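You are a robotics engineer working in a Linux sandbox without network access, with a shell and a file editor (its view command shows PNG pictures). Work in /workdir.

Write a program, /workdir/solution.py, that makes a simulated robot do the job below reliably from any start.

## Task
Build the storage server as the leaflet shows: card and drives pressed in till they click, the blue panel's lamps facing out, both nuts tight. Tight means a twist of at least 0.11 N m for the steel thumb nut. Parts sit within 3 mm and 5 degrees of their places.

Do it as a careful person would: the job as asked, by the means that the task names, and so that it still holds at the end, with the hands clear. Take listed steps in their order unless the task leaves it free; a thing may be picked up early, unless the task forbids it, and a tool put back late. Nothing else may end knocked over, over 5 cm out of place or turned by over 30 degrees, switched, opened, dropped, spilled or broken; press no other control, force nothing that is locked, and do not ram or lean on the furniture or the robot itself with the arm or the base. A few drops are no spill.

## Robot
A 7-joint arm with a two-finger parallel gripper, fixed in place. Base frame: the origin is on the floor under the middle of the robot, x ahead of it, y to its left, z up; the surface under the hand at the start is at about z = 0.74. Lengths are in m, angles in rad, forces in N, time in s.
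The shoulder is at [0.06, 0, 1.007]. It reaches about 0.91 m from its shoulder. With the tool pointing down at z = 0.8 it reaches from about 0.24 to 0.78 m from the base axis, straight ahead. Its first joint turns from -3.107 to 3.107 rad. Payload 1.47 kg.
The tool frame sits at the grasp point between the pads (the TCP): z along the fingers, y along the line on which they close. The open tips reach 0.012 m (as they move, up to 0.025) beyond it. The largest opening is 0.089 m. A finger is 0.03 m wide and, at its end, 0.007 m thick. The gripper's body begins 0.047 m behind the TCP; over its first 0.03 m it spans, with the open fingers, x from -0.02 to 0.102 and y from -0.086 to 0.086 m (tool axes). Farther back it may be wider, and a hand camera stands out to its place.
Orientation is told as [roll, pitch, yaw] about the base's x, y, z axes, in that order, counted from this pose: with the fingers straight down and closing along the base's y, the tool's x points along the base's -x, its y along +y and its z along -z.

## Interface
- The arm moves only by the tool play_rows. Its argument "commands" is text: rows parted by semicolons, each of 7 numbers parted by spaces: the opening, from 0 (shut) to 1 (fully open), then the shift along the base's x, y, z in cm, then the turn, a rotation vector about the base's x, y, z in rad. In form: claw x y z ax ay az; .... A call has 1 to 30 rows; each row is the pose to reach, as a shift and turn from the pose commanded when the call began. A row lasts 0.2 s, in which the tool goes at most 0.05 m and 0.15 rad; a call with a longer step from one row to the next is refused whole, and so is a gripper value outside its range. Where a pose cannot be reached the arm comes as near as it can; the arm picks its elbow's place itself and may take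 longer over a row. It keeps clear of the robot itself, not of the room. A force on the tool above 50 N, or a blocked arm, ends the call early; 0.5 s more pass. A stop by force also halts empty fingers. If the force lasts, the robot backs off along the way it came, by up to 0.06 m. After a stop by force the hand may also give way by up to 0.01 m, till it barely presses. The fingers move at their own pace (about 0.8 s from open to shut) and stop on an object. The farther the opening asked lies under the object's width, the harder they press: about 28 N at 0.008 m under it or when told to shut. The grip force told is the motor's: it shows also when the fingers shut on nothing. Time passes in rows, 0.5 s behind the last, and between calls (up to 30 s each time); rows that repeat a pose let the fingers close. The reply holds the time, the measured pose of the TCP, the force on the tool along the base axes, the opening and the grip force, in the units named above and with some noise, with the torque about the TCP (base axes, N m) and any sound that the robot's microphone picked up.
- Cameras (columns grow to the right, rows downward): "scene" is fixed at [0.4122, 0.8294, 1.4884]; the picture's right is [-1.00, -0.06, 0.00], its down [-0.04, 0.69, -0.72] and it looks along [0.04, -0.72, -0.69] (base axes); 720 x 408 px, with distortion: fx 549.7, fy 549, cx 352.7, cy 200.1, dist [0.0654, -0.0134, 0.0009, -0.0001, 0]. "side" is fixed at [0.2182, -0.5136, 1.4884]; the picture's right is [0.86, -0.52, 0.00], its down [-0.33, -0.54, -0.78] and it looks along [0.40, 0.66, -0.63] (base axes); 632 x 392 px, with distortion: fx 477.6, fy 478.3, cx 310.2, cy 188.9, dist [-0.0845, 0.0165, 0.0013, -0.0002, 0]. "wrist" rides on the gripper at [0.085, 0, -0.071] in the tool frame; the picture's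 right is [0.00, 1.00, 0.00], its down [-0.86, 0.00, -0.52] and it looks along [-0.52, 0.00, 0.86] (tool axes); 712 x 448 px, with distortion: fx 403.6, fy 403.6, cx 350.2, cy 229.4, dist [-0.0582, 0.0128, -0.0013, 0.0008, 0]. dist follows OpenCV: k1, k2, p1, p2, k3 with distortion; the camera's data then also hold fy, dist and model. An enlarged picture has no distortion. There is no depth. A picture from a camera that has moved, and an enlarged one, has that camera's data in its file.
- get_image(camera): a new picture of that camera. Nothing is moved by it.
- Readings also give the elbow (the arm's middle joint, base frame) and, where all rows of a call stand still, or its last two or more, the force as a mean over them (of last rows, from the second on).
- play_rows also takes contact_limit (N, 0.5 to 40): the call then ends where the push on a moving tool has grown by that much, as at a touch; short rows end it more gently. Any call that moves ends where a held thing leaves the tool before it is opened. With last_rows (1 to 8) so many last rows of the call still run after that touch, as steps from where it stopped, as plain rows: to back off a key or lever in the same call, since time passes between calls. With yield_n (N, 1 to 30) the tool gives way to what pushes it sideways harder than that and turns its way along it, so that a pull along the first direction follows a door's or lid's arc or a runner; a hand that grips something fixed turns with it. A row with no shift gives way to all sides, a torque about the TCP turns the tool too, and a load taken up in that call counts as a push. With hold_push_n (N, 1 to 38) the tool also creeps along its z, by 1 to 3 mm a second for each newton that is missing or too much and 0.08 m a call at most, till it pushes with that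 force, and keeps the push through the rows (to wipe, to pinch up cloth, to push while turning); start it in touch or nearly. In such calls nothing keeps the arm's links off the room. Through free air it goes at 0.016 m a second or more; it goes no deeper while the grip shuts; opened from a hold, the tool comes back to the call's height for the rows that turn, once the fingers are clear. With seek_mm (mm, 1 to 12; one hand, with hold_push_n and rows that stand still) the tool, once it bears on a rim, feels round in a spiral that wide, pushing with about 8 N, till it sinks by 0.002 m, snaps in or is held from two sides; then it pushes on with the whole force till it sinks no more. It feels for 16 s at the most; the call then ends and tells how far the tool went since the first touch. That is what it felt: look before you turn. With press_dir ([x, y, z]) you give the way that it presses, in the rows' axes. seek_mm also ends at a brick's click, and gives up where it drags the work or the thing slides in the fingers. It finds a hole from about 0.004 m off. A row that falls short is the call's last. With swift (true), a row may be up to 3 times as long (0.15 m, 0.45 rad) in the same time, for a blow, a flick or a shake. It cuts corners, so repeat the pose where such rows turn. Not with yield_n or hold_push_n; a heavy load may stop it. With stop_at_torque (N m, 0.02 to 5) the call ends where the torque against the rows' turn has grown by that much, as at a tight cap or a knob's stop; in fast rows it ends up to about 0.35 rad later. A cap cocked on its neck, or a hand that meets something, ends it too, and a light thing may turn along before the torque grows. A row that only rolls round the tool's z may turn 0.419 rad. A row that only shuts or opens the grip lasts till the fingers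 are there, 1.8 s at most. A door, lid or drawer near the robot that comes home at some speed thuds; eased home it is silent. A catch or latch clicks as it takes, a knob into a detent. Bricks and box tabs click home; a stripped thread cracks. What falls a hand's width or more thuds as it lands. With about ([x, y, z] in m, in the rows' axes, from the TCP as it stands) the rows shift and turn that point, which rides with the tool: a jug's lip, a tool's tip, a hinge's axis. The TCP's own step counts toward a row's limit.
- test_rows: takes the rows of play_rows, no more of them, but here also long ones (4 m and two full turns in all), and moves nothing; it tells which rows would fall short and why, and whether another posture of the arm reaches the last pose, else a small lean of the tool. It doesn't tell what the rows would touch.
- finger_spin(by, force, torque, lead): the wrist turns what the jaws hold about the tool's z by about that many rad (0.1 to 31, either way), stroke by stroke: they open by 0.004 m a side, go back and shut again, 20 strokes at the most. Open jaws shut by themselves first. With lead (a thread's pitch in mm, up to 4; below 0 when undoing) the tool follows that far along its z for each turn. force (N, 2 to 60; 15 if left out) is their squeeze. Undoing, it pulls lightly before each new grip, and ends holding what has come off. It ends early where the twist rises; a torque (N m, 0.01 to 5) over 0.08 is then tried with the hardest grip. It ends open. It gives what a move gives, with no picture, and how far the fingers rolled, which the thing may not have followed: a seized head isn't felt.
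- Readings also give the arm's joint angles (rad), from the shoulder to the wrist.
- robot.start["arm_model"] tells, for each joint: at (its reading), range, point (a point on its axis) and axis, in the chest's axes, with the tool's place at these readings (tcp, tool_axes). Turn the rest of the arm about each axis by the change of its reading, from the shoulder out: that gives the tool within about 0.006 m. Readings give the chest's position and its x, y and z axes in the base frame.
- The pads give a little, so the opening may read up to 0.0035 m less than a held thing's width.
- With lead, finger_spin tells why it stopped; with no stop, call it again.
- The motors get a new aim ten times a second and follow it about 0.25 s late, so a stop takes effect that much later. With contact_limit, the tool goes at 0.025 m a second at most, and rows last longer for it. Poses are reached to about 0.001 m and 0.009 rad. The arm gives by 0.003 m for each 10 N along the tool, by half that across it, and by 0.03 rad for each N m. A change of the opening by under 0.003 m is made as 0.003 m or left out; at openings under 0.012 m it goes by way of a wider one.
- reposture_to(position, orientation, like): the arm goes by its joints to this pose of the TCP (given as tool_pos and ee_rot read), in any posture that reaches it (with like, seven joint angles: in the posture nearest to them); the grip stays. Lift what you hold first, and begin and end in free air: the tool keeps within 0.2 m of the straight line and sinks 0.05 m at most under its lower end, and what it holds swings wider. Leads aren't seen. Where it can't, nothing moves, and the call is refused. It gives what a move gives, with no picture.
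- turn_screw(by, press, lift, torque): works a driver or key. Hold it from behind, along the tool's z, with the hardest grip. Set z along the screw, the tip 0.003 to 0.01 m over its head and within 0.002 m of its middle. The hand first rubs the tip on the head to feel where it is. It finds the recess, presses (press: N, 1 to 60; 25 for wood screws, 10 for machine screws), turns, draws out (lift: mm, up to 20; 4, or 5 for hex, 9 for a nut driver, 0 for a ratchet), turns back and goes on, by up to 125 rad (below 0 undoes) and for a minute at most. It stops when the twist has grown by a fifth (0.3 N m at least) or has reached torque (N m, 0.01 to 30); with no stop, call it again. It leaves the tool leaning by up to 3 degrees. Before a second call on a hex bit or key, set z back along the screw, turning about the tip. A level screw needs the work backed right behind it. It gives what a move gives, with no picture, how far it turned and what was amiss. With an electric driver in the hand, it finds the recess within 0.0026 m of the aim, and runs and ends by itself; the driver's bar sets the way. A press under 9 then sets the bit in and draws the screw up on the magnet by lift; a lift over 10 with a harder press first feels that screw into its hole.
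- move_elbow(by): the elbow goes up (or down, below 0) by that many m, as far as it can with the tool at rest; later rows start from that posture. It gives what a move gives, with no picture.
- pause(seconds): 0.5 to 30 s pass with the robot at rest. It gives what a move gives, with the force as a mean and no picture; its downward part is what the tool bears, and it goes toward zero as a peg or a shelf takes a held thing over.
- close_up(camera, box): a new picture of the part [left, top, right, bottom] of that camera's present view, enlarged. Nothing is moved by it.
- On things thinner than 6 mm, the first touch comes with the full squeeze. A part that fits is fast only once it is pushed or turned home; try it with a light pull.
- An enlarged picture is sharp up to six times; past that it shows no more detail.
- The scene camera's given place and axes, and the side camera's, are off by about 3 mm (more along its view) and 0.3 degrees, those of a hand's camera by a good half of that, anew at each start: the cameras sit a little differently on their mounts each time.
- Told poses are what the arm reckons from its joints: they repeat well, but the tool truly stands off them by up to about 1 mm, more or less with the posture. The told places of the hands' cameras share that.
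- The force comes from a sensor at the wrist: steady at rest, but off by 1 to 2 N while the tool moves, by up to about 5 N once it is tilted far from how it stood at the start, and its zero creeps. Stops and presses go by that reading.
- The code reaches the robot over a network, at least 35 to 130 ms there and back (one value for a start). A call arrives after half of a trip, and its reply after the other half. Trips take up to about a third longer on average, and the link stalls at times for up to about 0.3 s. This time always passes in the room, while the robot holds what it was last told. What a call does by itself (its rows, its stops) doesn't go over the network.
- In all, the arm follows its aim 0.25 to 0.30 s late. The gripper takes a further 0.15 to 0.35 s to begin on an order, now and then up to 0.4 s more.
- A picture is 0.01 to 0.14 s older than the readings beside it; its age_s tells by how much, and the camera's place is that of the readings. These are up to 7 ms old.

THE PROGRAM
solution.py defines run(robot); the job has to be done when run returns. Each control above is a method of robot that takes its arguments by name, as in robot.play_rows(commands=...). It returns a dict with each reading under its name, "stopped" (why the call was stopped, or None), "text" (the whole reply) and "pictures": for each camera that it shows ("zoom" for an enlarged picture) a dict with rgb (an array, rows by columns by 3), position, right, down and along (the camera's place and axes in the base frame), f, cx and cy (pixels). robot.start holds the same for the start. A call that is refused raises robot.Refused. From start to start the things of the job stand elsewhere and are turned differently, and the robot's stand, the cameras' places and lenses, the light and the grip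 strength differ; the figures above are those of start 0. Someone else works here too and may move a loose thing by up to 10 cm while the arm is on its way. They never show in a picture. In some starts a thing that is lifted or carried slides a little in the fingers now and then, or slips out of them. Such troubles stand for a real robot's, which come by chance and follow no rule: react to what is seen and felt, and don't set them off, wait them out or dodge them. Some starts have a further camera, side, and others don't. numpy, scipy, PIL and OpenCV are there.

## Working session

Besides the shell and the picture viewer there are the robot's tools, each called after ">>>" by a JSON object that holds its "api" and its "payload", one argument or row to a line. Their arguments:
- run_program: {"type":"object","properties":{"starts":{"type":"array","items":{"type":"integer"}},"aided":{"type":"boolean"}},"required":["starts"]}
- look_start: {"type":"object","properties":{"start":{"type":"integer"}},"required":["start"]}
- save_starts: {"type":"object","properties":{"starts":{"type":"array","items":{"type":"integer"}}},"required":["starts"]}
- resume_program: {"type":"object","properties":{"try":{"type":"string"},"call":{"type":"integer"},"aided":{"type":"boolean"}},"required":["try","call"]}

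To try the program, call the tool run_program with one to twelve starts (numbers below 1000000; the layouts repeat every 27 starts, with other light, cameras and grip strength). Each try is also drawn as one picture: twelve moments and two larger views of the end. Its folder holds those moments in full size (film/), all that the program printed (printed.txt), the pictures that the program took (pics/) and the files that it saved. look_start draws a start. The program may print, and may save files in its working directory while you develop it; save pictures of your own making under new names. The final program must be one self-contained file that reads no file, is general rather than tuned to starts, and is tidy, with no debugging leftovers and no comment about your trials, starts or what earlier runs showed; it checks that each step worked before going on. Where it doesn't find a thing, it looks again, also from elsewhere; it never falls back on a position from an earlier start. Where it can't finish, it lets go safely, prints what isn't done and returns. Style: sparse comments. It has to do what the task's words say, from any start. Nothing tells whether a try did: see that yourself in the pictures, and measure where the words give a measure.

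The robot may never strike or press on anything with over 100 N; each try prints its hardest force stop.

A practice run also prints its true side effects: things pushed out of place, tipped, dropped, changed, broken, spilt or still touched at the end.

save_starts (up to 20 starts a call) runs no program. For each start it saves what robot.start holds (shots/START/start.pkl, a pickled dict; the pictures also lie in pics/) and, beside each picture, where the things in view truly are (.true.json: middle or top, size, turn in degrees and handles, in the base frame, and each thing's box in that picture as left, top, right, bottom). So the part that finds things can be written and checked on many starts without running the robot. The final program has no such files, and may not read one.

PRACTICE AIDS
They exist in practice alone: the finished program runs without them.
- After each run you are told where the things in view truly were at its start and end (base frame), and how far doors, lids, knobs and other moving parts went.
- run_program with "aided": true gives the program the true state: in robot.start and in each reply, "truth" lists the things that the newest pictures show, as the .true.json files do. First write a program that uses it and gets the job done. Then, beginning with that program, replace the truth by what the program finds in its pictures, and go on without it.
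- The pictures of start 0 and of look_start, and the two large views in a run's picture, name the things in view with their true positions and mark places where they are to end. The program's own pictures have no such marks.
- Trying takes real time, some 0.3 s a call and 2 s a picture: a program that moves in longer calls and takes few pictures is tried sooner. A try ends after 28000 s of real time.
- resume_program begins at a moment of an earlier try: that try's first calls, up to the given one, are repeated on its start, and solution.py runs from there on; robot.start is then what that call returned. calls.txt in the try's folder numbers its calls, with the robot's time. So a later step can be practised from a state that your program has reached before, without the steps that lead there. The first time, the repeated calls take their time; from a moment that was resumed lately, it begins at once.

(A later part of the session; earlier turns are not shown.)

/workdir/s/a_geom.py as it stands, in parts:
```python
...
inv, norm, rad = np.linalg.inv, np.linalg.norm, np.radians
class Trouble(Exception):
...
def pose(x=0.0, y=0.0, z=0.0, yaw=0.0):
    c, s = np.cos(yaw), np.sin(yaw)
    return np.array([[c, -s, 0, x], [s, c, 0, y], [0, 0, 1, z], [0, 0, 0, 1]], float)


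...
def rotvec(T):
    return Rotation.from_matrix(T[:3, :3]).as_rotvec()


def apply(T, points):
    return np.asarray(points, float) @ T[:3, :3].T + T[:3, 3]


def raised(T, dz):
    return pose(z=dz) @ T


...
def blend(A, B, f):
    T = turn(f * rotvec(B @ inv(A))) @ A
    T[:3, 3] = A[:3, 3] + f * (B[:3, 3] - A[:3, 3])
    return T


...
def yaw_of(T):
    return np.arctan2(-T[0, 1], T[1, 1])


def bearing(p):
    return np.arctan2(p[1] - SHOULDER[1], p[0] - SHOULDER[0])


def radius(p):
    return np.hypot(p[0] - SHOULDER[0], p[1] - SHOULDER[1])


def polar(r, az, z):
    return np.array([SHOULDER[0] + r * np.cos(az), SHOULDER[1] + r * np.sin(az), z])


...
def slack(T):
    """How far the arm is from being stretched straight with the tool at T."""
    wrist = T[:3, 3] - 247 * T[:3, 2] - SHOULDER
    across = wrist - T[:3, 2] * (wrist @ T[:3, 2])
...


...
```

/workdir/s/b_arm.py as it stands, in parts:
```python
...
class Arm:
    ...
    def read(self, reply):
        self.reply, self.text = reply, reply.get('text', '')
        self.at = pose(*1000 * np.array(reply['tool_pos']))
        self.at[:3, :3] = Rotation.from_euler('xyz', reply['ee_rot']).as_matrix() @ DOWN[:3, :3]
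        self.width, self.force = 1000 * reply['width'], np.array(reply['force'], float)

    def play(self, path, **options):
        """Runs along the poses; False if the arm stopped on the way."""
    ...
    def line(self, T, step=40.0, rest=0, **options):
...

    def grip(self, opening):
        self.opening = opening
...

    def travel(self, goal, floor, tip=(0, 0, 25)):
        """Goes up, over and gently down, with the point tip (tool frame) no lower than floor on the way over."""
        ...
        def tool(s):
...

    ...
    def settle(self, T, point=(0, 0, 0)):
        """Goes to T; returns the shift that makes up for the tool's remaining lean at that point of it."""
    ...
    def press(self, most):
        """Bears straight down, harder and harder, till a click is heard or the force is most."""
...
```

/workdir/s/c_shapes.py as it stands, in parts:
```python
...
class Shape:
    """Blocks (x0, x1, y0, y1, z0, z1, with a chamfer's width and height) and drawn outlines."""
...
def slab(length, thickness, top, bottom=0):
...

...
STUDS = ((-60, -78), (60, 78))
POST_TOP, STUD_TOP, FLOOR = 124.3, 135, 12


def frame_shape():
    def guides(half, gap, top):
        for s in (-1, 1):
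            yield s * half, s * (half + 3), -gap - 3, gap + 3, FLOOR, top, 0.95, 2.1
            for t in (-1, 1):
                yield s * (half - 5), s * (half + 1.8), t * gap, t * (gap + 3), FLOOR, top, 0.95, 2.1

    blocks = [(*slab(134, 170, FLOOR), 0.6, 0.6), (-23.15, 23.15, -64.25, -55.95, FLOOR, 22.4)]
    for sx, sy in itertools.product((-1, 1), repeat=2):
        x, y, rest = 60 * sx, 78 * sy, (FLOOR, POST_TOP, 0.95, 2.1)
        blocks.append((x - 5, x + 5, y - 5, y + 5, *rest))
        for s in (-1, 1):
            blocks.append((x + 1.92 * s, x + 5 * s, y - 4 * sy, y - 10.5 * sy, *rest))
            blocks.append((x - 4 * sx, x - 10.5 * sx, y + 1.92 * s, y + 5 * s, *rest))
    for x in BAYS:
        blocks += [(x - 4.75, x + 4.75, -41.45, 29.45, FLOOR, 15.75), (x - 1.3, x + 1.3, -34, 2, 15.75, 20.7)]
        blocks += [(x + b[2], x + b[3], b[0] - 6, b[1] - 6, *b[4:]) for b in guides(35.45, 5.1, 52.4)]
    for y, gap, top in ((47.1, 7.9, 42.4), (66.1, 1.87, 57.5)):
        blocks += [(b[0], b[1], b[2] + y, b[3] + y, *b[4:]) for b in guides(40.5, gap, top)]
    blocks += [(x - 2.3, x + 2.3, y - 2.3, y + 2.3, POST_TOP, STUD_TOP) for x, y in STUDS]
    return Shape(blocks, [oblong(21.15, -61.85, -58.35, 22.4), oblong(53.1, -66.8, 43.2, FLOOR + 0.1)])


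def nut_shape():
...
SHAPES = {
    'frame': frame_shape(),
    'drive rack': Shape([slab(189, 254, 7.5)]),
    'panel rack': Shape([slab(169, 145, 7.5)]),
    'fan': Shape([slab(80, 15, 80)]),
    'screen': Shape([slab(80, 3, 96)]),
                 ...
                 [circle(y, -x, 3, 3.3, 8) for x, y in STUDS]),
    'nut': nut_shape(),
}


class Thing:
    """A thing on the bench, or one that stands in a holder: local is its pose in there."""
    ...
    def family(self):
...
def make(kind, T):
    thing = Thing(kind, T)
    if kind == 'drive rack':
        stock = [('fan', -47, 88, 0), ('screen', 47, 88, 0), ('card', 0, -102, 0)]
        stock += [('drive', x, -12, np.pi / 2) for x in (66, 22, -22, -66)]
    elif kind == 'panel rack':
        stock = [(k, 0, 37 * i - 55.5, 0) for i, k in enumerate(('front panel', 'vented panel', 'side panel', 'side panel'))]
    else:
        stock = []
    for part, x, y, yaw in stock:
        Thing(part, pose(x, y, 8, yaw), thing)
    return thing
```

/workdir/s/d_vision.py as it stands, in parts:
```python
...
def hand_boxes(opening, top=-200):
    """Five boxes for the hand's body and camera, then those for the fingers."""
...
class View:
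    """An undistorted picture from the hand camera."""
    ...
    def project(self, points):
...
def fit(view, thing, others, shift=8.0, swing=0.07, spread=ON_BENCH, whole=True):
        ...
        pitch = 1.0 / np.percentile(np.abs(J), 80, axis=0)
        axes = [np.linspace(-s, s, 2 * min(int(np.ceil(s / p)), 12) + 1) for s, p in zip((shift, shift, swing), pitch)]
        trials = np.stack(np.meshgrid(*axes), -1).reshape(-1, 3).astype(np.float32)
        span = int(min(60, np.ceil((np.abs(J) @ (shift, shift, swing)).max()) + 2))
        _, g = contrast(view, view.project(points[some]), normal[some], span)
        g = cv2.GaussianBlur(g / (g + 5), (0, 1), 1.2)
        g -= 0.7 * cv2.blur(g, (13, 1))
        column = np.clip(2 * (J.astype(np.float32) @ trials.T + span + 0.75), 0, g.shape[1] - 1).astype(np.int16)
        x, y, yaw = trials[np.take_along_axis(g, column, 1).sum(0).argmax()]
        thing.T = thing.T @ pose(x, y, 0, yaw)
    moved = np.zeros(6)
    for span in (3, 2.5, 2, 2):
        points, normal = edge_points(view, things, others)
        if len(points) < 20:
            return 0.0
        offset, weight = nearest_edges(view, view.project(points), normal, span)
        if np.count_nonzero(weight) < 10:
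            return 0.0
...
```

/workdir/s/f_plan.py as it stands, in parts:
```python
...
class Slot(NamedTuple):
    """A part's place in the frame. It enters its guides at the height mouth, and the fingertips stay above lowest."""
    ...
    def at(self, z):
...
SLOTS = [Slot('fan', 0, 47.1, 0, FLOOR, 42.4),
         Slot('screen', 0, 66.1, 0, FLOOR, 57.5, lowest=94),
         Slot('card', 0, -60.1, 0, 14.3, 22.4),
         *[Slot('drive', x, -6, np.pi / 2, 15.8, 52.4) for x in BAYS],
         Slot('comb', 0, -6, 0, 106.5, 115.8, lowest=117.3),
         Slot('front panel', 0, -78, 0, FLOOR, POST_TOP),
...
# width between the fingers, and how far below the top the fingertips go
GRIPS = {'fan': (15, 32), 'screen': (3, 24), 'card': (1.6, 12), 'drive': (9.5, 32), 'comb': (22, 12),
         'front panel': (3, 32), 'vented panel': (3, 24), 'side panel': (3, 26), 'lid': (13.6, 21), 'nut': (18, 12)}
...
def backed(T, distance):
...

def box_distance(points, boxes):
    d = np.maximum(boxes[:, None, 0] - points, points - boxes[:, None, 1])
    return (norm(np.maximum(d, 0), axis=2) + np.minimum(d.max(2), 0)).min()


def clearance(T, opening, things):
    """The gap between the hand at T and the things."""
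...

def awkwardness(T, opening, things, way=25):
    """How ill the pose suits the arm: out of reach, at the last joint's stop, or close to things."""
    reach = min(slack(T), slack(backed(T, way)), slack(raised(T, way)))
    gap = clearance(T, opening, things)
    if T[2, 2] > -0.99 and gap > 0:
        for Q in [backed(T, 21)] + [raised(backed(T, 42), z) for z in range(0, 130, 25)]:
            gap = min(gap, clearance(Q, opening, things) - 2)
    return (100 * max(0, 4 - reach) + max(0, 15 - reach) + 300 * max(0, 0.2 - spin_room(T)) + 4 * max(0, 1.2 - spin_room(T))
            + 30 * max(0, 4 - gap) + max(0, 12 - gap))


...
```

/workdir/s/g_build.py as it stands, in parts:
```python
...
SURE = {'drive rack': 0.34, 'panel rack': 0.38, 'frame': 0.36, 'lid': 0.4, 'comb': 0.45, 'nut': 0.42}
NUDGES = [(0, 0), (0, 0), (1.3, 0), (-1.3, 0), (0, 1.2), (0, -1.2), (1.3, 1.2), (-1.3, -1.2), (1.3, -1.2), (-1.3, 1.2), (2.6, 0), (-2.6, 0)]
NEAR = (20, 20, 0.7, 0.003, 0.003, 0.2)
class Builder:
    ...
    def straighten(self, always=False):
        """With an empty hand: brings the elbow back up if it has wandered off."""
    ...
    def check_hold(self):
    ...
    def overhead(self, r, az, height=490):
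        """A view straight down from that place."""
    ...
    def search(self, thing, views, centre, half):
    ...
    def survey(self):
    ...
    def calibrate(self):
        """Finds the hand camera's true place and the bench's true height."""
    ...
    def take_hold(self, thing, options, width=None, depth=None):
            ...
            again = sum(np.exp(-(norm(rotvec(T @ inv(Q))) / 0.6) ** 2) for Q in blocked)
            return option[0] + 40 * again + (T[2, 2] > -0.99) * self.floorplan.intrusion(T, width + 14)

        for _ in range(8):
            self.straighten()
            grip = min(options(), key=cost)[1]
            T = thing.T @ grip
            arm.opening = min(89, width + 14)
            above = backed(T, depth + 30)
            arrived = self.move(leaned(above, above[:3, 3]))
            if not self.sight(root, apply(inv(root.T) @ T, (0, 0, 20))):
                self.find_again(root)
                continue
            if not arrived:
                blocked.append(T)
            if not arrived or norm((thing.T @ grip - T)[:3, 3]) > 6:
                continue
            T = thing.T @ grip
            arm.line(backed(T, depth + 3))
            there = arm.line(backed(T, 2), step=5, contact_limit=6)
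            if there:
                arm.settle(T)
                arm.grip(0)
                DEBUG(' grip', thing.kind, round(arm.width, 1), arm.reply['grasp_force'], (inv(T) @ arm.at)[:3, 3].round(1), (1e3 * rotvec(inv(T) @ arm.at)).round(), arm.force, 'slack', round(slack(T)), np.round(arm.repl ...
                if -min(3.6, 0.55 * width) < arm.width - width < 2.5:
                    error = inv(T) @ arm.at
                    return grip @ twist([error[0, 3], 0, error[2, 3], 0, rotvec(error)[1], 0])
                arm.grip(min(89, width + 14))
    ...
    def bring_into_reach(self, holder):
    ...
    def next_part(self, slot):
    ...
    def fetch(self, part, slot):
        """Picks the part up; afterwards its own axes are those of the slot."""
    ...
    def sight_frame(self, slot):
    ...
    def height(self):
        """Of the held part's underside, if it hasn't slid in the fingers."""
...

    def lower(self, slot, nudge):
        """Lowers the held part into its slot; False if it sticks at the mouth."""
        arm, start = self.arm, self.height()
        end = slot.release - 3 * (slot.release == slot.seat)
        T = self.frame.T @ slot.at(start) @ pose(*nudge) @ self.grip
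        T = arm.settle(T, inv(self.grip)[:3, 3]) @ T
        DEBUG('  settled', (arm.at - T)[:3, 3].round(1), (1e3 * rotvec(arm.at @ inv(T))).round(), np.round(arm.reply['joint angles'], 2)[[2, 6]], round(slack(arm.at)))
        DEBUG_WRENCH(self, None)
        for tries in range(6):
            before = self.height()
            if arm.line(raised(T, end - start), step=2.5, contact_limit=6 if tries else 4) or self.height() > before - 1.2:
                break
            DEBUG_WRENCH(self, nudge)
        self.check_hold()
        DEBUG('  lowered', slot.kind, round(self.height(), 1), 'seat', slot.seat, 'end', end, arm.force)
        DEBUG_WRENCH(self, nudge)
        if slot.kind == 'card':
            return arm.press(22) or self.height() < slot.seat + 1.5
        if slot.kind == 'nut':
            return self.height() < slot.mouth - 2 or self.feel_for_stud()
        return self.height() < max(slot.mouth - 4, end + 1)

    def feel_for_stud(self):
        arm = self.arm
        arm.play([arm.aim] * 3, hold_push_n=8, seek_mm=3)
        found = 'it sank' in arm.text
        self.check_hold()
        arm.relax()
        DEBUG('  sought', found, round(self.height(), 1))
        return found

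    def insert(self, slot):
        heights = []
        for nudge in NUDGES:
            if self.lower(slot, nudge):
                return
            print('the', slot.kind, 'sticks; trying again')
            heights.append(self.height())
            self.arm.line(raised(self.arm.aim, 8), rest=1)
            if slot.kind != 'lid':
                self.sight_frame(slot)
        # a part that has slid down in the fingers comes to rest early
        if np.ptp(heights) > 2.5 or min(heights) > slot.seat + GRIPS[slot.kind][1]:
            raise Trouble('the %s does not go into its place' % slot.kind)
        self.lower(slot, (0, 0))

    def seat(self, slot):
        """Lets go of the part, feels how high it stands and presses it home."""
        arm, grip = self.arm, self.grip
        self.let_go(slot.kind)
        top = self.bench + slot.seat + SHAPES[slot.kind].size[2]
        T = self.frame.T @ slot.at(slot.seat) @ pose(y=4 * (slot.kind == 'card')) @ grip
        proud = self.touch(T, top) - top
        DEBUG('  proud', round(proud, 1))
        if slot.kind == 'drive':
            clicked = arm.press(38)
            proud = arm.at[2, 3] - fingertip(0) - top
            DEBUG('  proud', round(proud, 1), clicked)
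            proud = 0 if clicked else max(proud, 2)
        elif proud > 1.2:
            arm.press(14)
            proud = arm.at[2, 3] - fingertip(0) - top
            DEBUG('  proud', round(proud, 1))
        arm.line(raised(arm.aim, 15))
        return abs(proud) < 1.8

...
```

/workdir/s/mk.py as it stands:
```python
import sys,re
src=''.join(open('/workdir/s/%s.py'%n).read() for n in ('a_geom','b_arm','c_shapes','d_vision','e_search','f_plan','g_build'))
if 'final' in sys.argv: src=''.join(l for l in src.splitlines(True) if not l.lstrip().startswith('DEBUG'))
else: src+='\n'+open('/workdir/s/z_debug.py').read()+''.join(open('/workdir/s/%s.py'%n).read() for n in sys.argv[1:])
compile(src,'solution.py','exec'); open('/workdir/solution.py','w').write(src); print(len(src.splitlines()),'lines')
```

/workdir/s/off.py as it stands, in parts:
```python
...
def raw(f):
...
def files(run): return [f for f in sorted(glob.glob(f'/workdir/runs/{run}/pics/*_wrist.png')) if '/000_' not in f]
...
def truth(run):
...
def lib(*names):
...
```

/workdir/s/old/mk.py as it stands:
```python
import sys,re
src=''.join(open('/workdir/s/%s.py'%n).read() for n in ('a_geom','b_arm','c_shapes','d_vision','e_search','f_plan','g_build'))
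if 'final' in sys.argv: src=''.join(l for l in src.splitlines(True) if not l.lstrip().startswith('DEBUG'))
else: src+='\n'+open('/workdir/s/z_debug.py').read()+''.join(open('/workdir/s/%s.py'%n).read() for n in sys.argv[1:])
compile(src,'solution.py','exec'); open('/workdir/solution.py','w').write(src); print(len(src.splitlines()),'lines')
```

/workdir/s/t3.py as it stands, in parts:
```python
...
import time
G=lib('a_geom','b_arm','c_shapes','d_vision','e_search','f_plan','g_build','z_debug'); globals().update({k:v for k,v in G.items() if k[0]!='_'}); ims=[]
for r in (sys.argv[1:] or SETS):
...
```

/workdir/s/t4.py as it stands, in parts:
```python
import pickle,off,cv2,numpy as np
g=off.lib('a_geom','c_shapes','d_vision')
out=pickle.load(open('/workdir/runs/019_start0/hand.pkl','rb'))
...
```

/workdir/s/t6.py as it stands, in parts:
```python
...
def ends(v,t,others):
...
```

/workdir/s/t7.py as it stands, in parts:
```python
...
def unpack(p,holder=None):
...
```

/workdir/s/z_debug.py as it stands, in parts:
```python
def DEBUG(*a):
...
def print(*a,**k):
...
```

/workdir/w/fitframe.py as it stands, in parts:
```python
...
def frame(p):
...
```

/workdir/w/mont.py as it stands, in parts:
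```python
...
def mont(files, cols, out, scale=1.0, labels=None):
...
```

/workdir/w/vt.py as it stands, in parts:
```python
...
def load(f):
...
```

```bash
cd /workdir/s; cat > ed.py <<'E'
def sub(f,a,b):
    s=open(f).read(); assert s.count(a)==1,(f,s.count(a),a); open(f,'w').write(s.replace(a,b))
def cut(f,a,b,new):
    s=open(f).read(); i=s.index(a); j=s.index(b,i) if b else len(s); open(f,'w').write(s[:i]+new+s[j:])
A,B,C,D,E,P,G=[n+'.py' for n in ('a_geom','b_arm','c_shapes','d_vision','e_search','f_plan','g_build')]
E
python3 - <<'E'
exec(open('ed.py').read())
cut(C,"def frame_shape():","    blocks = [(*slab(134",'''STOCK = {'drive rack': [('fan', -47, 88, 0), ('screen', 47, 88, 0), ('card', 0, -102, 0)]
         + [('drive', x, -12, np.pi / 2) for x in (66, 22, -22, -66)],
         'panel rack': [(kind, 0, 37 * i - 55.5, 0) for i, kind in enumerate(('front panel', 'vented panel', 'side panel', 'side panel'))]}


def guides(x, y, yaw, half, gap, lip, *rest):
    """The two channels that take a part's ends."""
    for s in (-1, 1):
        walls = [(s * half, s * (half + 3), -gap - 3, gap + 3)]
        for a, b, c, d in walls + [(s * (half - lip), s * (half + 1.8), t * gap, t * (gap + 3)) for t in (-1, 1)]:
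            yield (x + c, x + d, y + a, y + b, *rest) if yaw else (x + a, x + b, y + c, y + d, *rest)


def rack_shape(kind, length, width, top):
    blocks = [slab(length, width, 7.5)]
    for part, x, y, yaw in STOCK[kind]:
        half, gap, _ = SHAPES[part].size
        blocks += [(x - 24, x + 24, y - 3.7, y + 3.7, 7.5, 14.5)] if part == 'card' else guides(x, y, yaw, half + 0.5, gap + 0.3, 8, 7.5, top)
    return Shape(blocks, step=4)


def frame_shape():
''')
sub(C,"POST_TOP, STUD_TOP, FLOOR = 124.3, 135, 12\n\n\n","POST_TOP, STUD_TOP, FLOOR = 124.3, 135, 12\n")
sub(C,"blocks += [(x + b[2], x + b[3], b[0] - 6, b[1] - 6, *b[4:]) for b in guides(35.45, 5.1, 52.4)]","blocks += guides(x, -6, np.pi / 2, 35.45, 5.1, 5, FLOOR, 52.4, 0.95, 2.1)")
sub(C,"blocks += [(b[0], b[1], b[2] + y, b[3] + y, *b[4:]) for b in guides(40.5, gap, top)]","blocks += guides(0, y, 0, 40.5, gap, 5, FLOOR, top, 0.95, 2.1)")
sub(C,"""    'drive rack': Shape([slab(189, 254, 7.5)]),
    'panel rack': Shape([slab(169, 145, 7.5)]),
""","")
sub(C,"    'nut': nut_shape(),\n}\n","    'nut': nut_shape(),\n}\nSHAPES.update({rack[0]: rack_shape(*rack) for rack in (('drive rack', 189, 254, 22.7), ('panel rack', 169, 145, 26.5))})\n")
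cut(C,"    if kind == 'drive rack':\n        stock","        Thing(part, pose(x, y, 8","    for part, x, y, yaw in STOCK.get(kind, ()):\n")
cut(P,"def box_distance","def awkwardness",'''def clearance(T, boxes, things):
    """The gap between boxes at T and the things, by separating axes; below 0 they overlap."""
    gap, reach = 50.0, norm(np.abs(boxes).max((0, 1)))
    for t in things:
        Q, other = inv(T) @ t.T, t.shape.boxes
        if norm(Q[:3, 3]) < reach + norm(t.shape.size):
            axes = np.r_[np.eye(3), Q[:3, :3].T, np.cross(np.eye(3)[:, None], Q[:3, :3].T).reshape(9, 3)]
            axes = axes[norm(axes, axis=1) > 0.05]
            axes = (axes / norm(axes, axis=1, keepdims=True)).T
            apart = np.abs((apply(Q, other.mean(1)) @ axes)[:, None] - boxes.mean(1) @ axes)
            extent = (np.ptp(other, axis=1) @ np.abs(Q[:3, :3].T @ axes))[:, None] + np.ptp(boxes, axis=1) @ np.abs(axes)
            gap = min(gap, (apart - extent / 2).max(2).min())
    return gap


''')
cut(P,"    gap = clearance(T, opening, things)\n","    return (100",'''    hand = hand_boxes(opening)
    gap = clearance(T, hand, things)
    if T[2, 2] > -0.99 and gap > 0:
        for Q in [backed(T, 21)] + [raised(backed(T, 42), z) for z in range(0, 130, 25)]:
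            gap = min(gap, clearance(Q, hand, things) - 2)
''')
sub(D,'''        x, y, yaw = trials[np.take_along_axis(g, column, 1).sum(0).argmax()]
''','''        across = J[:, :2] / np.maximum(norm(J[:, :2], axis=1, keepdims=True), 1e-6)
        rarity = (1 + ((across @ across.T) ** 8).sum(1)) ** -0.6
        x, y, yaw = trials[(rarity @ np.take_along_axis(g, column, 1)).argmax()]
''')
sub(B,"        self.width, self.force = 1000 * reply['width'], np.array(reply['force'], float)\n","        self.width, self.force = 1000 * reply['width'], np.array(reply['force'], float)\n        self.wrench = np.r_[self.force, 1000 * np.array(reply['moment'])]\n")
cut(G,"    def lower(self, slot, nudge):","    def feel_for_stud",'''    def enter(self, slot, T):
        """Eases the held part down through its mouth; where it sticks, returns the wrench on the tool."""
        arm, zero, start = self.arm, self.arm.wrench, self.height()
        for _ in range(10):
            if arm.line(raised(T, slot.mouth - 5 - start), step=1, contact_limit=3) or self.height() < slot.mouth - 2.4:
                return None
            self.check_hold()
            arm.line(raised(arm.aim, -1.5), rest=2)
            if arm.wrench[2] - zero[2] > 2.5:
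                break
        return arm.wrench - zero

    def remedy(self, slot, wrench):
        """The shift of the held part that the felt contact calls for."""
        axes = (self.arm.at @ inv(self.grip))[:3, :3]
        force = wrench[:3] @ axes
        moment = wrench[3:] @ axes + np.cross(self.grip[:3, 3], force)
        end = -moment[1] / max(force[2], 1) / SHAPES[slot.kind].size[0]
        DEBUG('   felt', round(self.height(), 1), force.round(1), 'end', round(end, 2), 'cam side', np.sign(self.grip[0, 0]))
        if norm(force[:2]) > 0.3 * force[2]:
            return 0.8 * force[:2] / norm(force[:2])
        return np.array([-1.1 * np.sign(end) * (abs(end) > 0.5 and slot.kind not in ('comb', 'lid')), 0])

    def lower(self, slot, nudge):
        """Lowers the held part into its slot; where it sticks at the mouth, returns the shift that may help."""
        arm, start = self.arm, self.height()
        T = self.frame.T @ slot.at(start) @ pose(*nudge) @ self.grip
        T = arm.settle(T, inv(self.grip)[:3, 3]) @ T
        DEBUG('  settled', np.round(nudge, 1), (arm.at - T)[:3, 3].round(1), (1e3 * rotvec(arm.at @ inv(T))).round(), np.round(arm.reply['joint angles'], 2)[[2, 6]], round(slack(arm.at)))
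        wrench = self.enter(slot, T)
        if wrench is not None:
            return None if slot.kind == 'nut' and self.feel_for_stud() else self.remedy(slot, wrench)
        for _ in range(5):
            before = self.height()
            end = raised(T, slot.release - 3 * (slot.release == slot.seat) - start)
            if arm.line(end, step=2.5, contact_limit=5) or self.height() > before - 1.2:
                break
        self.check_hold()
        DEBUG('  lowered', slot.kind, round(self.height(), 1), 'release', slot.release)
        if slot.kind == 'card':
            arm.press(22)
        return None

''')
cut(G,"    def insert(self, slot):","    def seat",'''    def insert(self, slot):
        heights, nudge, pattern = [], np.zeros(2), iter(NUDGES)
        while nudge is not None:
            remedy = self.lower(slot, nudge)
            if remedy is None:
                return
            print('the', slot.kind, 'sticks; trying again')
            heights.append(self.height())
            self.arm.line(raised(self.arm.aim, 6), rest=1)
            if len(heights) % 4 == 0 and slot.kind != 'lid':
                self.sight_frame(slot)
            nudge = nudge + remedy if remedy.any() and len(heights) < 6 else next(pattern, None)
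        # a part that has slid down in the fingers comes to rest early
        if np.ptp(heights) > 2.5 or min(heights) > slot.seat + GRIPS[slot.kind][1]:
            raise Trouble('the %s does not go into its place' % slot.kind)
        self.lower(slot, (0, 0))

''')
sub(G,"NUDGES = [(0, 0), (0, 0), (1.3, 0), (-1.3, 0), (0, 1.2), (0, -1.2), (1.3, 1.2), (-1.3, -1.2), (1.3, -1.2), (-1.3, 1.2), (2.6, 0), (-2.6, 0)]",
"NUDGES = 1.2 * np.array([(1, 0), (-1, 0), (0, 1), (0, -1), (2, 0), (-2, 0), (1, 1), (-1, -1), (1, -1), (-1, 1), (3, 0), (-3, 0)])")
sub(G,"            above = backed(T, depth + 30)\n","            above = backed(T, depth + 30) @ (pose(25, 0, -70) if thing.kind == 'lid' and not thing.holder else pose())\n")
sub(G,"            arm.line(backed(T, depth + 3))\n","            arm.play([blend(arm.aim, backed(T, depth + 3), k / 4) for k in range(1, 5)])\n")
sub(G,"            arm.play([blend(arm.aim, backed(T, depth + 3), k / 4) for k in range(1, 5)])\n","            arm.line(backed(T, depth + 3))\n")
E
cat t3.py t4.py | head -50
```

```text
from off import *
import time
G=lib('a_geom','b_arm','c_shapes','d_vision','e_search','f_plan','g_build','z_debug'); globals().update({k:v for k,v in G.items() if k[0]!='_'}); ims=[]
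for r in (sys.argv[1:] or SETS):
    V=[View(raw(f),89) for f in files(r)]; tr=truth(r); print('---',r)
    W=[make(k,pose(*tr[n][0],740,tr[n][1]+(np.pi/2 if k=='lid' else 0))) for k,n in (('drive rack','A'),('panel rack','B'),('frame','frame'),('lid','lid'),('comb','comb'))]+[make('nut',pose(*p,740)) for p in tr['nuts']]
    b=Builder.__new__(Builder); b.roots=W; b.frame=W[2]; b.bench=740; t=time.time()
    m=calibrate(V[5:],b.frame,b.things(),np.zeros(6)); b.level(b.frame,(0,0,60))
    fp=b.floorplan=Floorplan(V[:5],b.things(),b.frame.T[:3,3]*(.85,.85,1),740)
    plans,keep=b.plan_shifts()
    im=np.full(fp.foreign.shape+(3,),255,np.uint8); im[fp.unseen]=200; im[fp.foreign]=90; im[keep]=(255,220,180)
    for w in W: im[fp.cover(w,0)]=(150,100,255) if 'rack' in w.kind else (0,120,0)
    for h,(sh,bl,_) in plans.items():
        for x in bl:
            sp=fp.spots(x,[q for q in W if q is not x],keep); im[fp.cover(x,0)]=(0,0,255)
            if not sp: print('NO SPOT',x.kind); continue
            x.T=sp[0]; im[fp.cover(x,0)]=(0,200,255)
    ims.append(im[::-1]); print('t',round(time.time()-t,1))
mont(ims,5,'m1.png',0.85,[r[4:] for r in (sys.argv[1:] or SETS)])
import pickle,off,cv2,numpy as np
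g=off.lib('a_geom','c_shapes','d_vision')
out=pickle.load(open('/workdir/runs/019_start0/hand.pkl','rb'))
ims=[]
for i,(at,w,z) in enumerate(out):
    if i in (1,4): continue
    R=np.c_[z['right'],z['down'],z['along']]; eye=1000*np.array(z['position'])
    # rectify on the plane through the tool axis
    loc=np.linalg.inv(at)[:3,:3]@np.array(z['right']); ax=np.round(loc); ax[2]=0
    S=2.6
    U,V=np.meshgrid(np.arange(-110,110,1/S),np.arange(-190,35,1/S))
    P=g['apply'](at,U[...,None]*ax+V[...,None]*np.array([0,0,1.]))
    c=(P-eye)@R; uv=(c[...,:2]/c[...,2:]*z['f']+[z['cx'],z['cy']]).astype(np.float32)
    im=cv2.remap(z['rgb'][:,:,::-1].copy(),uv[...,0],uv[...,1],cv2.INTER_CUBIC)
    im=(255*(im/255.)**0.7).astype(np.uint8)
    px=lambda u,v:(int((u+110)*S),int((v+190)*S))
    for u in range(-100,101,20):
        for v in range(-180,31,20): cv2.circle(im,px(u,v),1,(0,255,255) if u and v else (255,0,255),-1)
    k=int(np.argmax(abs(ax)))
    for b in g['hand_boxes'](w): cv2.rectangle(im,px(b[0,k]*ax[k],b[0,2]),px(b[1,k]*ax[k],b[1,2]),(0,0,255),1)
    cv2.putText(im,'%d %s'%(w,ax),(3,15),0,0.6,(255,0,0),2); ims.append(im)
cv2.imwrite('/workdir/w/m.png',np.vstack([np.hstack(ims[:3]),np.hstack(ims[3:6])]))
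```

```bash
cd /workdir/s; python3 - <<'E'
exec(open('ed.py').read())
cut(G,"    def insert(self, slot):","    def seat",'''    def insert(self, slot):
        arm, tries, nudge, pattern = self.arm, [], np.zeros(2), itertools.cycle(NUDGES)
        for attempt in range(18):
            remedy = self.lower(slot, nudge)
            if remedy is None:
                return
            print('the', slot.kind, 'sticks; trying again')
            tries.append((arm.at[2, 3], nudge))
            # a part that meets the mouth early has slid down in the fingers
            self.grip = raised(self.grip, max(0, self.height() - slot.mouth))
            arm.line(raised(arm.aim, 13), step=7, rest=1)
            if attempt % 4 == 2 and slot.kind != 'lid':
                self.sight_frame(slot)
            deepest, there = min(tries, key=lambda entry: entry[0])
            if deepest < tries[-1][0] - 3:
                nudge, tries = there, []
            else:
                nudge = nudge + remedy if remedy.any() and attempt < 5 else next(pattern)
        raise Trouble('the %s does not go into its place' % slot.kind)

''')
sub(G,'''            if arm.line(raised(T, slot.mouth - 5 - start), step=1, contact_limit=3) or self.height() < slot.mouth - 2.4:
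''','''            through = arm.line(raised(T, max(slot.mouth - 5, slot.release) - start), step=1, contact_limit=3)
            if through or self.height() < slot.mouth - 2.4:
''')
cut(G,"        if wrench is not None:\n","        for _ in range(5):\n            before",'''        if slot.kind == 'card' and (arm.press(22) or self.height() < slot.seat + 1.5):
            return None
        if wrench is not None:
            return None if slot.kind == 'nut' and self.feel_for_stud() else self.remedy(slot, wrench)
''')
sub(G,'''        if slot.kind == 'card':
            arm.press(22)
        return None
''','''        return None
''')
sub(P,"'comb': (22, 12)","'comb': (22, 10)")
sub(P,"Slot('card', 0, -60.1, 0, 14.3, 22.4)","Slot('card', 0, -60.1, 0, 14.3, 23)")
E
cat > t9.py <<'E'
from off import *
import time
G=lib('a_geom','b_arm','c_shapes','d_vision','e_search','f_plan','g_build'); globals().update({k:v for k,v in G.items() if k[0]!='_'})
log=[]; G['DEBUG']=lambda *a:log.append(a)
for r in sys.argv[1:]:
    V=[View(raw(f),89) for f in files(r)[:5]]; tr=truth(r); b=Builder.__new__(Builder); b.roots=[]; b.bench=740; o=r[4:]; t0=time.time()
    centre=polar(520,bearing(V[2].T[:3,3]),740)
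    for k,n in (('drive rack','A'),('panel rack','B'),('lid','lid'),('frame','frame'),('comb','comb')):
        t=make(k,pose()); ok=b.search(t,V,centre,600); b.roots.append(t)
        per=np.pi if k in('lid','comb') else 2*np.pi
        o+=' | %s %s e%.0f a%.0f'%(k[0],log[-1][1][:2],norm(t.T[:2,3]-tr[n][0]),np.degrees((yaw_of(t.T)-tr[n][1]-(np.pi/2 if k=='lid' else 0)+per/2)%per-per/2))
    print(o,'%.0fs'%(time.time()-t0),flush=True)
E
python3 t9.py $(ls ../runs | grep -E "^02[47]_" | head -7) > o1.txt & python3 t9.py $(ls ../runs | grep -E "^02[47]_" | tail -7) > o2.txt; wait; cat o1.txt o2.txt
```

```text
start110 | d [0.41, 0.18] e2 a0 | p [0.49, 0.22] e2 a-0 | l [0.53, 0.24] e4 a0 | f [0.48, 0.33] e3 a0 | c [0.71, 0.28] e2 a-1 33s
start111 | d [0.45, 0.25] e3 a0 | p [0.55, 0.21] e1 a-0 | l [0.63, 0.24] e2 a0 | f [0.46, 0.33] e2 a-0 | c [0.68, 0.19] e1 a-1 29s
start118 | d [0.53, 0.23] e2 a-0 | p [0.56, 0.21] e1 a-0 | l [0.69, 0.23] e0 a-1 | f [0.55, 0.4] e0 a0 | c [0.65, 0.31] e1 a-0 29s
start120 | d [0.52, 0.31] e2 a0 | p [0.55, 0.25] e3 a0 | l [0.74, 0.18] e4 a-0 | f [0.52, 0.37] e3 a-0 | c [0.51, 0.23] e4 a-1 28s
start122 | d [0.52, 0.25] e1 a0 | p [0.62, 0.27] e0 a-0 | l [0.66, 0.2] e2 a0 | f [0.46, 0.31] e2 a-0 | c [0.63, 0.23] e3 a-0 28s
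start128 | d [0.52, 0.28] e3 a1 | p [0.52, 0.2] e3 a0 | l [0.61, 0.18] e3 a0 | f [0.45, 0.34] e3 a1 | c [0.7, 0.31] e2 a0 29s
start137 | d [0.49, 0.22] e2 a1 | p [0.5, 0.19] e2 a-0 | l [0.59, 0.19] e2 a0 | f [0.46, 0.34] e2 a0 | c [0.65, 0.31] e2 a-1 29s
start142 | d [0.48, 0.25] e3 a-0 | p [0.44, 0.17] e3 a0 | l [0.57, 0.18] e2 a0 | f [0.47, 0.31] e3 a0 | c [0.46, 0.23] e4 a0 34s
start145 | d [0.55, 0.27] e2 a-1 | p [0.61, 0.22] e2 a-0 | l [0.62, 0.22] e3 a-1 | f [0.52, 0.34] e2 a0 | c [0.73, 0.3] e2 a-0 30s
start146 | d [0.46, 0.28] e2 a-0 | p [0.5, 0.19] e1 a0 | l [0.51, 0.15] e1 a0 | f [0.45, 0.3] e1 a1 | c [0.69, 0.35] e1 a0 28s
start149 | d [0.53, 0.28] e4 a1 | p [0.65, 0.25] e4 a-0 | l [0.67, 0.18] e5 a0 | f [0.52, 0.35] e4 a-0 | c [0.64, 0.24] e4 a0 27s
start150 | d [0.53, 0.25] e1 a0 | p [0.6, 0.25] e1 a0 | l [0.68, 0.24] e1 a0 | f [0.53, 0.37] e2 a0 | c [0.63, 0.3] e1 a-0 30s
start156 | d [0.53, 0.25] e3 a-0 | p [0.53, 0.19] e3 a-0 | l [0.61, 0.21] e3 a-1 | f [0.52, 0.39] e3 a0 | c [0.56, 0.27] e2 a-0 29s
start161 | d [0.52, 0.27] e2 a0 | p [0.53, 0.19] e2 a1 | l [0.61, 0.17] e3 a-1 | f [0.45, 0.31] e3 a-0 | c [0.53, 0.29] e5 a0 29s
```

```bash
cd /workdir/s; cat > x_drop.py <<'E'

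import pickle
def drop_on_way(b,goal,rng):
    arm=b.arm; paths=[]; play=arm.play
    arm.play=lambda path,**k:(paths.extend(path),True)[1]
    arm.travel(goal,b.bench+175,inv(b.grip)[:3,3]); arm.play=play
    n=int(rng.integers(2,len(paths)-1)); part=(paths+[paths[-1]]*3)[:n+2]; w=GRIPS[b.held.kind][0]
    rows=[((0 if i<n-1 else (w+12)/89),*(T[:3,3]-arm.aim[:3,3])/10,*rotvec(T@inv(arm.aim))) for i,T in enumerate(part)]
    arm.read(b.robot.play_rows(commands=';'.join(' '.join('%.5f'%v for v in r) for r in rows[:30]))); arm.aim=part[:30][-1]
    arm.grip(w+12); arm.grip(0); DEBUG('dropped',b.held.kind,'row',n,'of',len(paths))
    b.check_hold()
def build(b):
    b.straighten(always=True); b.survey(); b.calibrate(); b.bring_into_reach(b.frame)
    rng=np.random.default_rng(int(abs(b.frame.T[0,3]*1000))); out=[]
    pack=lambda t:(t.kind,t.local,[pack(p) for p in t.parts],None)
    for i in sorted([*rng.choice([0,1,2],2,replace=False),*rng.choice([3,4,5,6],2,replace=False),8,9,10,7,12]):
        slot=SLOTS[i]
        try:
            part=b.next_part(slot)
            if part.holder: b.bring_into_reach(part.holder)
            b.fetch(part,slot)
            drop_on_way(b,b.frame.T@slot.at(max(slot.mouth+15,155))@b.grip,rng)
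        except Dropped as d:
            p=d.thing.T[:3,3]; r=min(radius(p),650); az=bearing(p)
            views=[b.overhead(r+dr,az+dt/r,400) for dr,dt in ((0,0),(70,110),(70,-110),(-110,-90),(-110,90))]
            tr=b.robot.get_image(camera='scene')
            out.append(dict(kind=slot.kind,T=d.thing.T,roots=[pack(t) for t in b.roots],bench=b.bench,mount=b.mount,views=[dict(rgb=cv2.imencode('.png',v.rgb)[1],f=v.f,centre=v.centre,T=v.T,told=v.told,clear=np.packbits(v.clear)) for v in views],truth=tr.get('truth'),scene=cv2.imencode('.png',tr['pictures']['scene']['rgb'])[1]))
            pickle.dump(out,open('drops.pkl','wb'))
        except Trouble as t: print(t)
Builder.build=build
E
python3 mk.py x_drop
```

```text
1487 lines
```

>>> {"api": "run_program", "payload": {
  "starts": [6,4,13,18],
  "aided": true
}}

```text
start 6: the program ran to its end; ended at 449 s after 258 calls; force stops 0; side effects: server drive2 was dropped, not set down; server side1 was dropped, not set down; server drive3 was dropped, not set down; picture: runs/028_start6/film.png
truly, at the start (base frame, m): server frame middle [0.551, 0.048, 0.807], turned 6.0 degrees; server fan middle [0.71, 0.311, 0.788], turned -94.0 degrees; dust screen middle [0.704, 0.217, 0.796], turned -94.0 degrees; drive comb middle [0.343, 0.107, 0.748], turned 33.0 degrees; front panel middle [0.662, -0.165, 0.803], turned -90.0 degrees; vented panel middle [0.699, -0.165, 0.803], turned -90.0 degrees; side panel middle [0.736, -0.165, 0.803], turned -90.0 degrees; side panel middle [0.773, -0.165, 0.803], turned -90.0 degrees; server lid middle [0.526, -0.174, 0.754], turned 0.0 degrees; hard drive middle [0.611, 0.336, 0.798], turned -94.0 degrees; hard drive middle [0.608, 0.292, 0.798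], turned -94.0 degrees; hard drive middle [0.606, 0.248, 0.798], turned -94.0 degrees; hard drive middle [0.603, 0.204, 0.798], turned -94.0 degrees; controller card middle [0.513, 0.276, 0.777], turned -94.0 degrees; steel thumb nut middle [0.415, 0.0, 0.747], turned -131.0 degrees; steel thumb nut middle [0.418, -0.141, 0.747], turned 0.0 degrees
truly, at the end (base frame, m): server frame middle [0.551, 0.048, 0.807], turned 6.0 degrees; server fan middle [0.696, 0.306, 0.788], turned -94.0 degrees; dust screen middle [0.631, 0.172, 0.778], turned -55.0 degrees; drive comb middle [0.552, 0.044, 0.76], turned 4.0 degrees; front panel middle [0.703, 0.03, 0.741], turned -63.0 degrees; vented panel middle [0.576, -0.129, 0.748], turned -82.0 degrees; side panel middle [0.708, -0.149, 0.803], turned -90.0 degrees; side panel middle [0.672, -0.098, 0.793], turned -90.0 degrees; server lid middle [0.517, -0.176, 0.754], turned 5.0 degrees; hard drive middle [0.598, 0.333, 0.798], turned -94.0 degrees; hard drive middle [0.594, 0.29, 0.798], turned -94.0 degrees; hard drive middle [0.591, 0.265, 0.809], turned -95.0 degrees; hard drive middle [0.516, 0.168, 0.755], turned 96.0 degrees; controller card middle [0.449, -0.015, 0.75], turned 165.0 degrees; steel thumb nut middle [0.403, 0.004, 0.747], turned -80.0 degrees; steel thumb nut middle [0.418, -0.141, 0.747], turned 0.0 degrees
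the server is built
END 0 448.6

start 4: the program ran to its end; ended at 786 s after 389 calls; force stops 0; side effects: none; picture: runs/028_start4/film.png
truly, at the start (base frame, m): server frame middle [0.652, 0.127, 0.807], turned -1.0 degrees; server fan middle [0.71, 0.384, 0.788], turned -94.0 degrees; dust screen middle [0.703, 0.29, 0.796], turned -94.0 degrees; drive comb middle [0.39, 0.207, 0.748], turned 115.0 degrees; front panel middle [0.662, -0.113, 0.803], turned -90.0 degrees; vented panel middle [0.699, -0.112, 0.803], turned -90.0 degrees; side panel middle [0.736, -0.112, 0.803], turned -90.0 degrees; side panel middle [0.773, -0.112, 0.803], turned -90.0 degrees; server lid middle [0.549, -0.069, 0.754], turned 9.0 degrees; hard drive middle [0.611, 0.41, 0.798], turned -94.0 degrees; hard drive middle [0.608, 0.366, 0.798], turned -94.0 degrees; hard drive middle [0.605, 0.323, 0.798], turned -94.0 degrees; hard drive middle [0.601, 0.279, 0.798], turned -94.0 degrees; controller card middle [0.513, 0.351, 0.777], turned -94.0 degrees; steel thumb nut middle [0.513, 0.119, 0.747], turned 101.0 degrees; steel thumb nut middle [0.468, 0.117, 0.747], turned -27.0 degrees
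truly, at the end (base frame, m): server frame middle [0.652, 0.127, 0.807], turned -1.0 degrees; server fan middle [0.661, 0.368, 0.788], turned -95.0 degrees; dust screen middle [0.688, 0.145, 0.795], turned -85.0 degrees; drive comb middle [0.556, 0.152, 0.767], turned 157.0 degrees; front panel middle [0.706, -0.121, 0.803], turned -87.0 degrees; vented panel middle [0.71, -0.105, 0.803], turned -87.0 degrees; side panel middle [0.747, -0.104, 0.803], turned -87.0 degrees; side panel middle [0.784, -0.101, 0.803], turned -87.0 degrees; server lid middle [0.601, 0.0, 0.824], turned 6.0 degrees; hard drive middle [0.563, 0.397, 0.798], turned -95.0 degrees; hard drive middle [0.559, 0.353, 0.798], turned -95.0 degrees; hard drive middle [0.724, 0.121, 0.772], turned 142.0 degrees; hard drive middle [0.547, 0.179, 0.753], turned -22.0 degrees; controller card middle [0.541, 0.155, 0.745], turned -53.0 degrees; steel thumb nut middle [0.51, 0.118, 0.747], turned 96.0 degrees; steel thumb nut middle [0.468, 0.117, 0.747], turned -27.0 degrees
missed the vented panel
missed the vented panel
missed the vented panel
missed the vented panel
missed the vented panel
missed the vented panel
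missed the vented panel
missed the vented panel
the vented panel cannot be gripped
missed the vented panel
missed the vented panel
missed the vented panel
missed the vented panel
missed the vented panel
missed the vented panel
missed the vented panel
missed the vented panel
the vented panel cannot be gripped
the server is built
END 0 786.4

start 13: the program ran to its end; ended at 459 s after 271 calls; force stops 0; side effects: server side1 was dropped, not set down; server lid was dropped, not set down; server drive2 was dropped, not set down; server drive3 was dropped, not set down; picture: runs/028_start13/film.png
truly, at the start (base frame, m): server frame middle [0.665, 0.135, 0.807], turned 59.0 degrees; server fan middle [0.718, 0.403, 0.788], turned -88.0 degrees; dust screen middle [0.722, 0.309, 0.796], turned -88.0 degrees; drive comb middle [0.426, 0.183, 0.748], turned -168.0 degrees; front panel middle [0.65, -0.069, 0.803], turned -91.0 degrees; vented panel middle [0.687, -0.07, 0.803], turned -91.0 degrees; side panel middle [0.724, -0.07, 0.803], turned -91.0 degrees; side panel middle [0.761, -0.07, 0.803], turned -91.0 degrees; server lid middle [0.538, -0.075, 0.754], turned 2.0 degrees; hard drive middle [0.618, 0.418, 0.798], turned -88.0 degrees; hard drive middle [0.619, 0.375, 0.798], turned -88.0 degrees; hard drive middle [0.621, 0.331, 0.798], turned -88.0 degrees; hard drive middle [0.622, 0.287, 0.798], turned -88.0 degrees; controller card middle [0.526, 0.349, 0.777], turned -88.0 degrees; steel thumb nut middle [0.408, 0.252, 0.747], turned 99.0 degrees; steel thumb nut middle [0.419, 0.073, 0.747], turned -123.0 degrees
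truly, at the end (base frame, m): server frame middle [0.656, 0.138, 0.807], turned 59.0 degrees; server fan middle [0.646, 0.393, 0.796], turned -88.0 degrees; dust screen middle [0.647, 0.299, 0.796], turned -89.0 degrees; drive comb middle [0.426, 0.182, 0.748], turned -168.0 degrees; front panel middle [0.603, 0.034, 0.75], turned 33.0 degrees; vented panel middle [0.737, 0.219, 0.755], turned -145.0 degrees; side panel middle [0.719, -0.067, 0.803], turned -91.0 degrees; side panel middle [0.811, 0.113, 0.795], turned -2.0 degrees; server lid middle [0.537, -0.075, 0.759], turned 1.0 degrees; hard drive middle [0.546, 0.41, 0.798], turned -89.0 degrees; hard drive middle [0.546, 0.366, 0.798], turned -89.0 degrees; hard drive middle [0.56, 0.294, 0.798], turned -73.0 degrees; hard drive middle [0.558, 0.197, 0.753], turned -31.0 degrees; controller card middle [0.45, 0.389, 0.757], turned -76.0 degrees; steel thumb nut middle [0.408, 0.252, 0.747], turned 99.0 degrees; steel thumb nut middle [0.419, 0.073, 0.747], turned -123.0 degrees
the server is built
END 0 458.6

start 18: the program ran to its end; ended at 534 s after 276 calls; force stops 0; side effects: none; picture: runs/028_start18/film.png
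truly, at the start (base frame, m): server frame middle [0.619, 0.157, 0.807], turned -83.0 degrees; server fan middle [0.719, 0.396, 0.788], turned -91.0 degrees; dust screen middle [0.717, 0.302, 0.796], turned -91.0 degrees; drive comb middle [0.446, 0.141, 0.748], turned 33.0 degrees; front panel middle [0.662, -0.065, 0.803], turned -90.0 degrees; vented panel middle [0.699, -0.065, 0.803], turned -90.0 degrees; side panel middle [0.736, -0.065, 0.803], turned -90.0 degrees; side panel middle [0.773, -0.065, 0.803], turned -90.0 degrees; server lid middle [0.477, -0.051, 0.754], turned 130.0 degrees; hard drive middle [0.62, 0.417, 0.798], turned -91.0 degrees; hard drive middle [0.619, 0.373, 0.798], turned -91.0 degrees; hard drive middle [0.618, 0.329, 0.798], turned -91.0 degrees; hard drive middle [0.617, 0.285, 0.798], turned -91.0 degrees; controller card middle [0.525, 0.352, 0.777], turned -91.0 degrees; steel thumb nut middle [0.458, 0.31, 0.747], turned 87.0 degrees; steel thumb nut middle [0.43, 0.219, 0.747], turned -163.0 degrees
truly, at the end (base frame, m): server frame middle [0.619, 0.157, 0.807], turned -83.0 degrees; server fan middle [0.649, 0.389, 0.788], turned -91.0 degrees; dust screen middle [0.647, 0.295, 0.796], turned -91.0 degrees; drive comb middle [0.406, 0.16, 0.748], turned 83.0 degrees; front panel middle [0.528, 0.151, 0.887], turned -49.0 degrees; vented panel middle [0.652, 0.028, 0.761], turned -101.0 degrees; side panel middle [0.718, -0.056, 0.803], turned -90.0 degrees; side panel middle [0.754, -0.056, 0.803], turned -90.0 degrees; server lid middle [0.476, -0.05, 0.754], turned 130.0 degrees; hard drive middle [0.55, 0.411, 0.798], turned -91.0 degrees; hard drive middle [0.549, 0.366, 0.798], turned -92.0 degrees; hard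 drive middle [0.485, 0.136, 0.782], turned -108.0 degrees; hard drive middle [0.622, 0.228, 0.781], turned 97.0 degrees; controller card middle [0.506, 0.143, 0.745], turned 4.0 degrees; steel thumb nut middle [0.424, 0.315, 0.748], turned 88.0 degrees; steel thumb nut middle [0.43, 0.219, 0.747], turned -163.0 degrees
looking for the comb
the comb cannot be gripped
the server is built
END 0 534.0
```

```bash
cd /workdir/s; cat > dr.py <<'E'
exec(open('t7.py').read())
def cases(pat='028_*'):
    for f in sorted(glob.glob('/workdir/runs/%s/drops.pkl'%pat)):
        for i,c in enumerate(pickle.load(open(f,'rb'))):
            c['name']='%s.%d'%(f.split('/')[-2][9:],i); V=[]
            for d in c['views']:
                v=View.__new__(View); v.__dict__.update(d); v.rgb=cv2.imdecode(d['rgb'],1); v.clear=np.unpackbits(d['clear']).reshape(v.rgb.shape[:2]); v.colours=None
                v.tone=cv2.GaussianBlur(np.sqrt(v.rgb.astype(np.float32)+4)*16,(0,0),0.6); V.append(v)
            c['views']=V; c['things']=[t for p in c['roots'] for t in unpack(p).family()]; yield c
E
cat > t8.py <<'E'
exec(open('dr.py').read())
ims=[];L=[]
for c in cases():
    v=c['views'][0]; u,w=v.project(np.r_[c['T'][:2,3],760]).astype(int); im=cv2.copyMakeBorder(v.rgb[:,:,::-1],200,200,200,200,0)
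    ims.append(im[w+200-130:w+200+130,u+200-150:u+200+150]); L.append(c['name']+' '+c['kind'])
off.mont(ims,7,'/workdir/w/m.png',0.9,L)
E
python3 t8.py; grep -h dropped ../runs/028*/debug.txt | awk '{printf "%s %s/%s; ",$2,$(NF-2),$NF}'; python3 -c "
import pickle
c=pickle.load(open('/workdir/runs/028_start6/drops.pkl','rb'))[-1]
print([t for t in c['truth'] if 'screen' in t['name']])"
```

```text
fan 2/37; card 13/39; drive 11/37; drive 9/38; comb 2/21; front 11/32; vented 25/30; side 17/32; lid 6/20; card 14/18; drive 10/14; drive 14/18; front 14/18; vented 8/18; side 2/28; lid 2/20; screen 24/27; card 18/31; drive 9/28; drive 27/29; comb 16/25; front 8/22; lid 11/20; screen 11/27; card 20/32; drive 20/29; drive 4/30; comb 14/19; front 19/24; vented 7/30; side 15/41; [{'name': 'dust screen', 'centre': [0.631, 0.172, 0.778], 'size': [0.08, 0.003, 0.096], 'yaw': -55.0, 'tilt': 53, 'foot_top_z': [0.748, 0.808]}]
```

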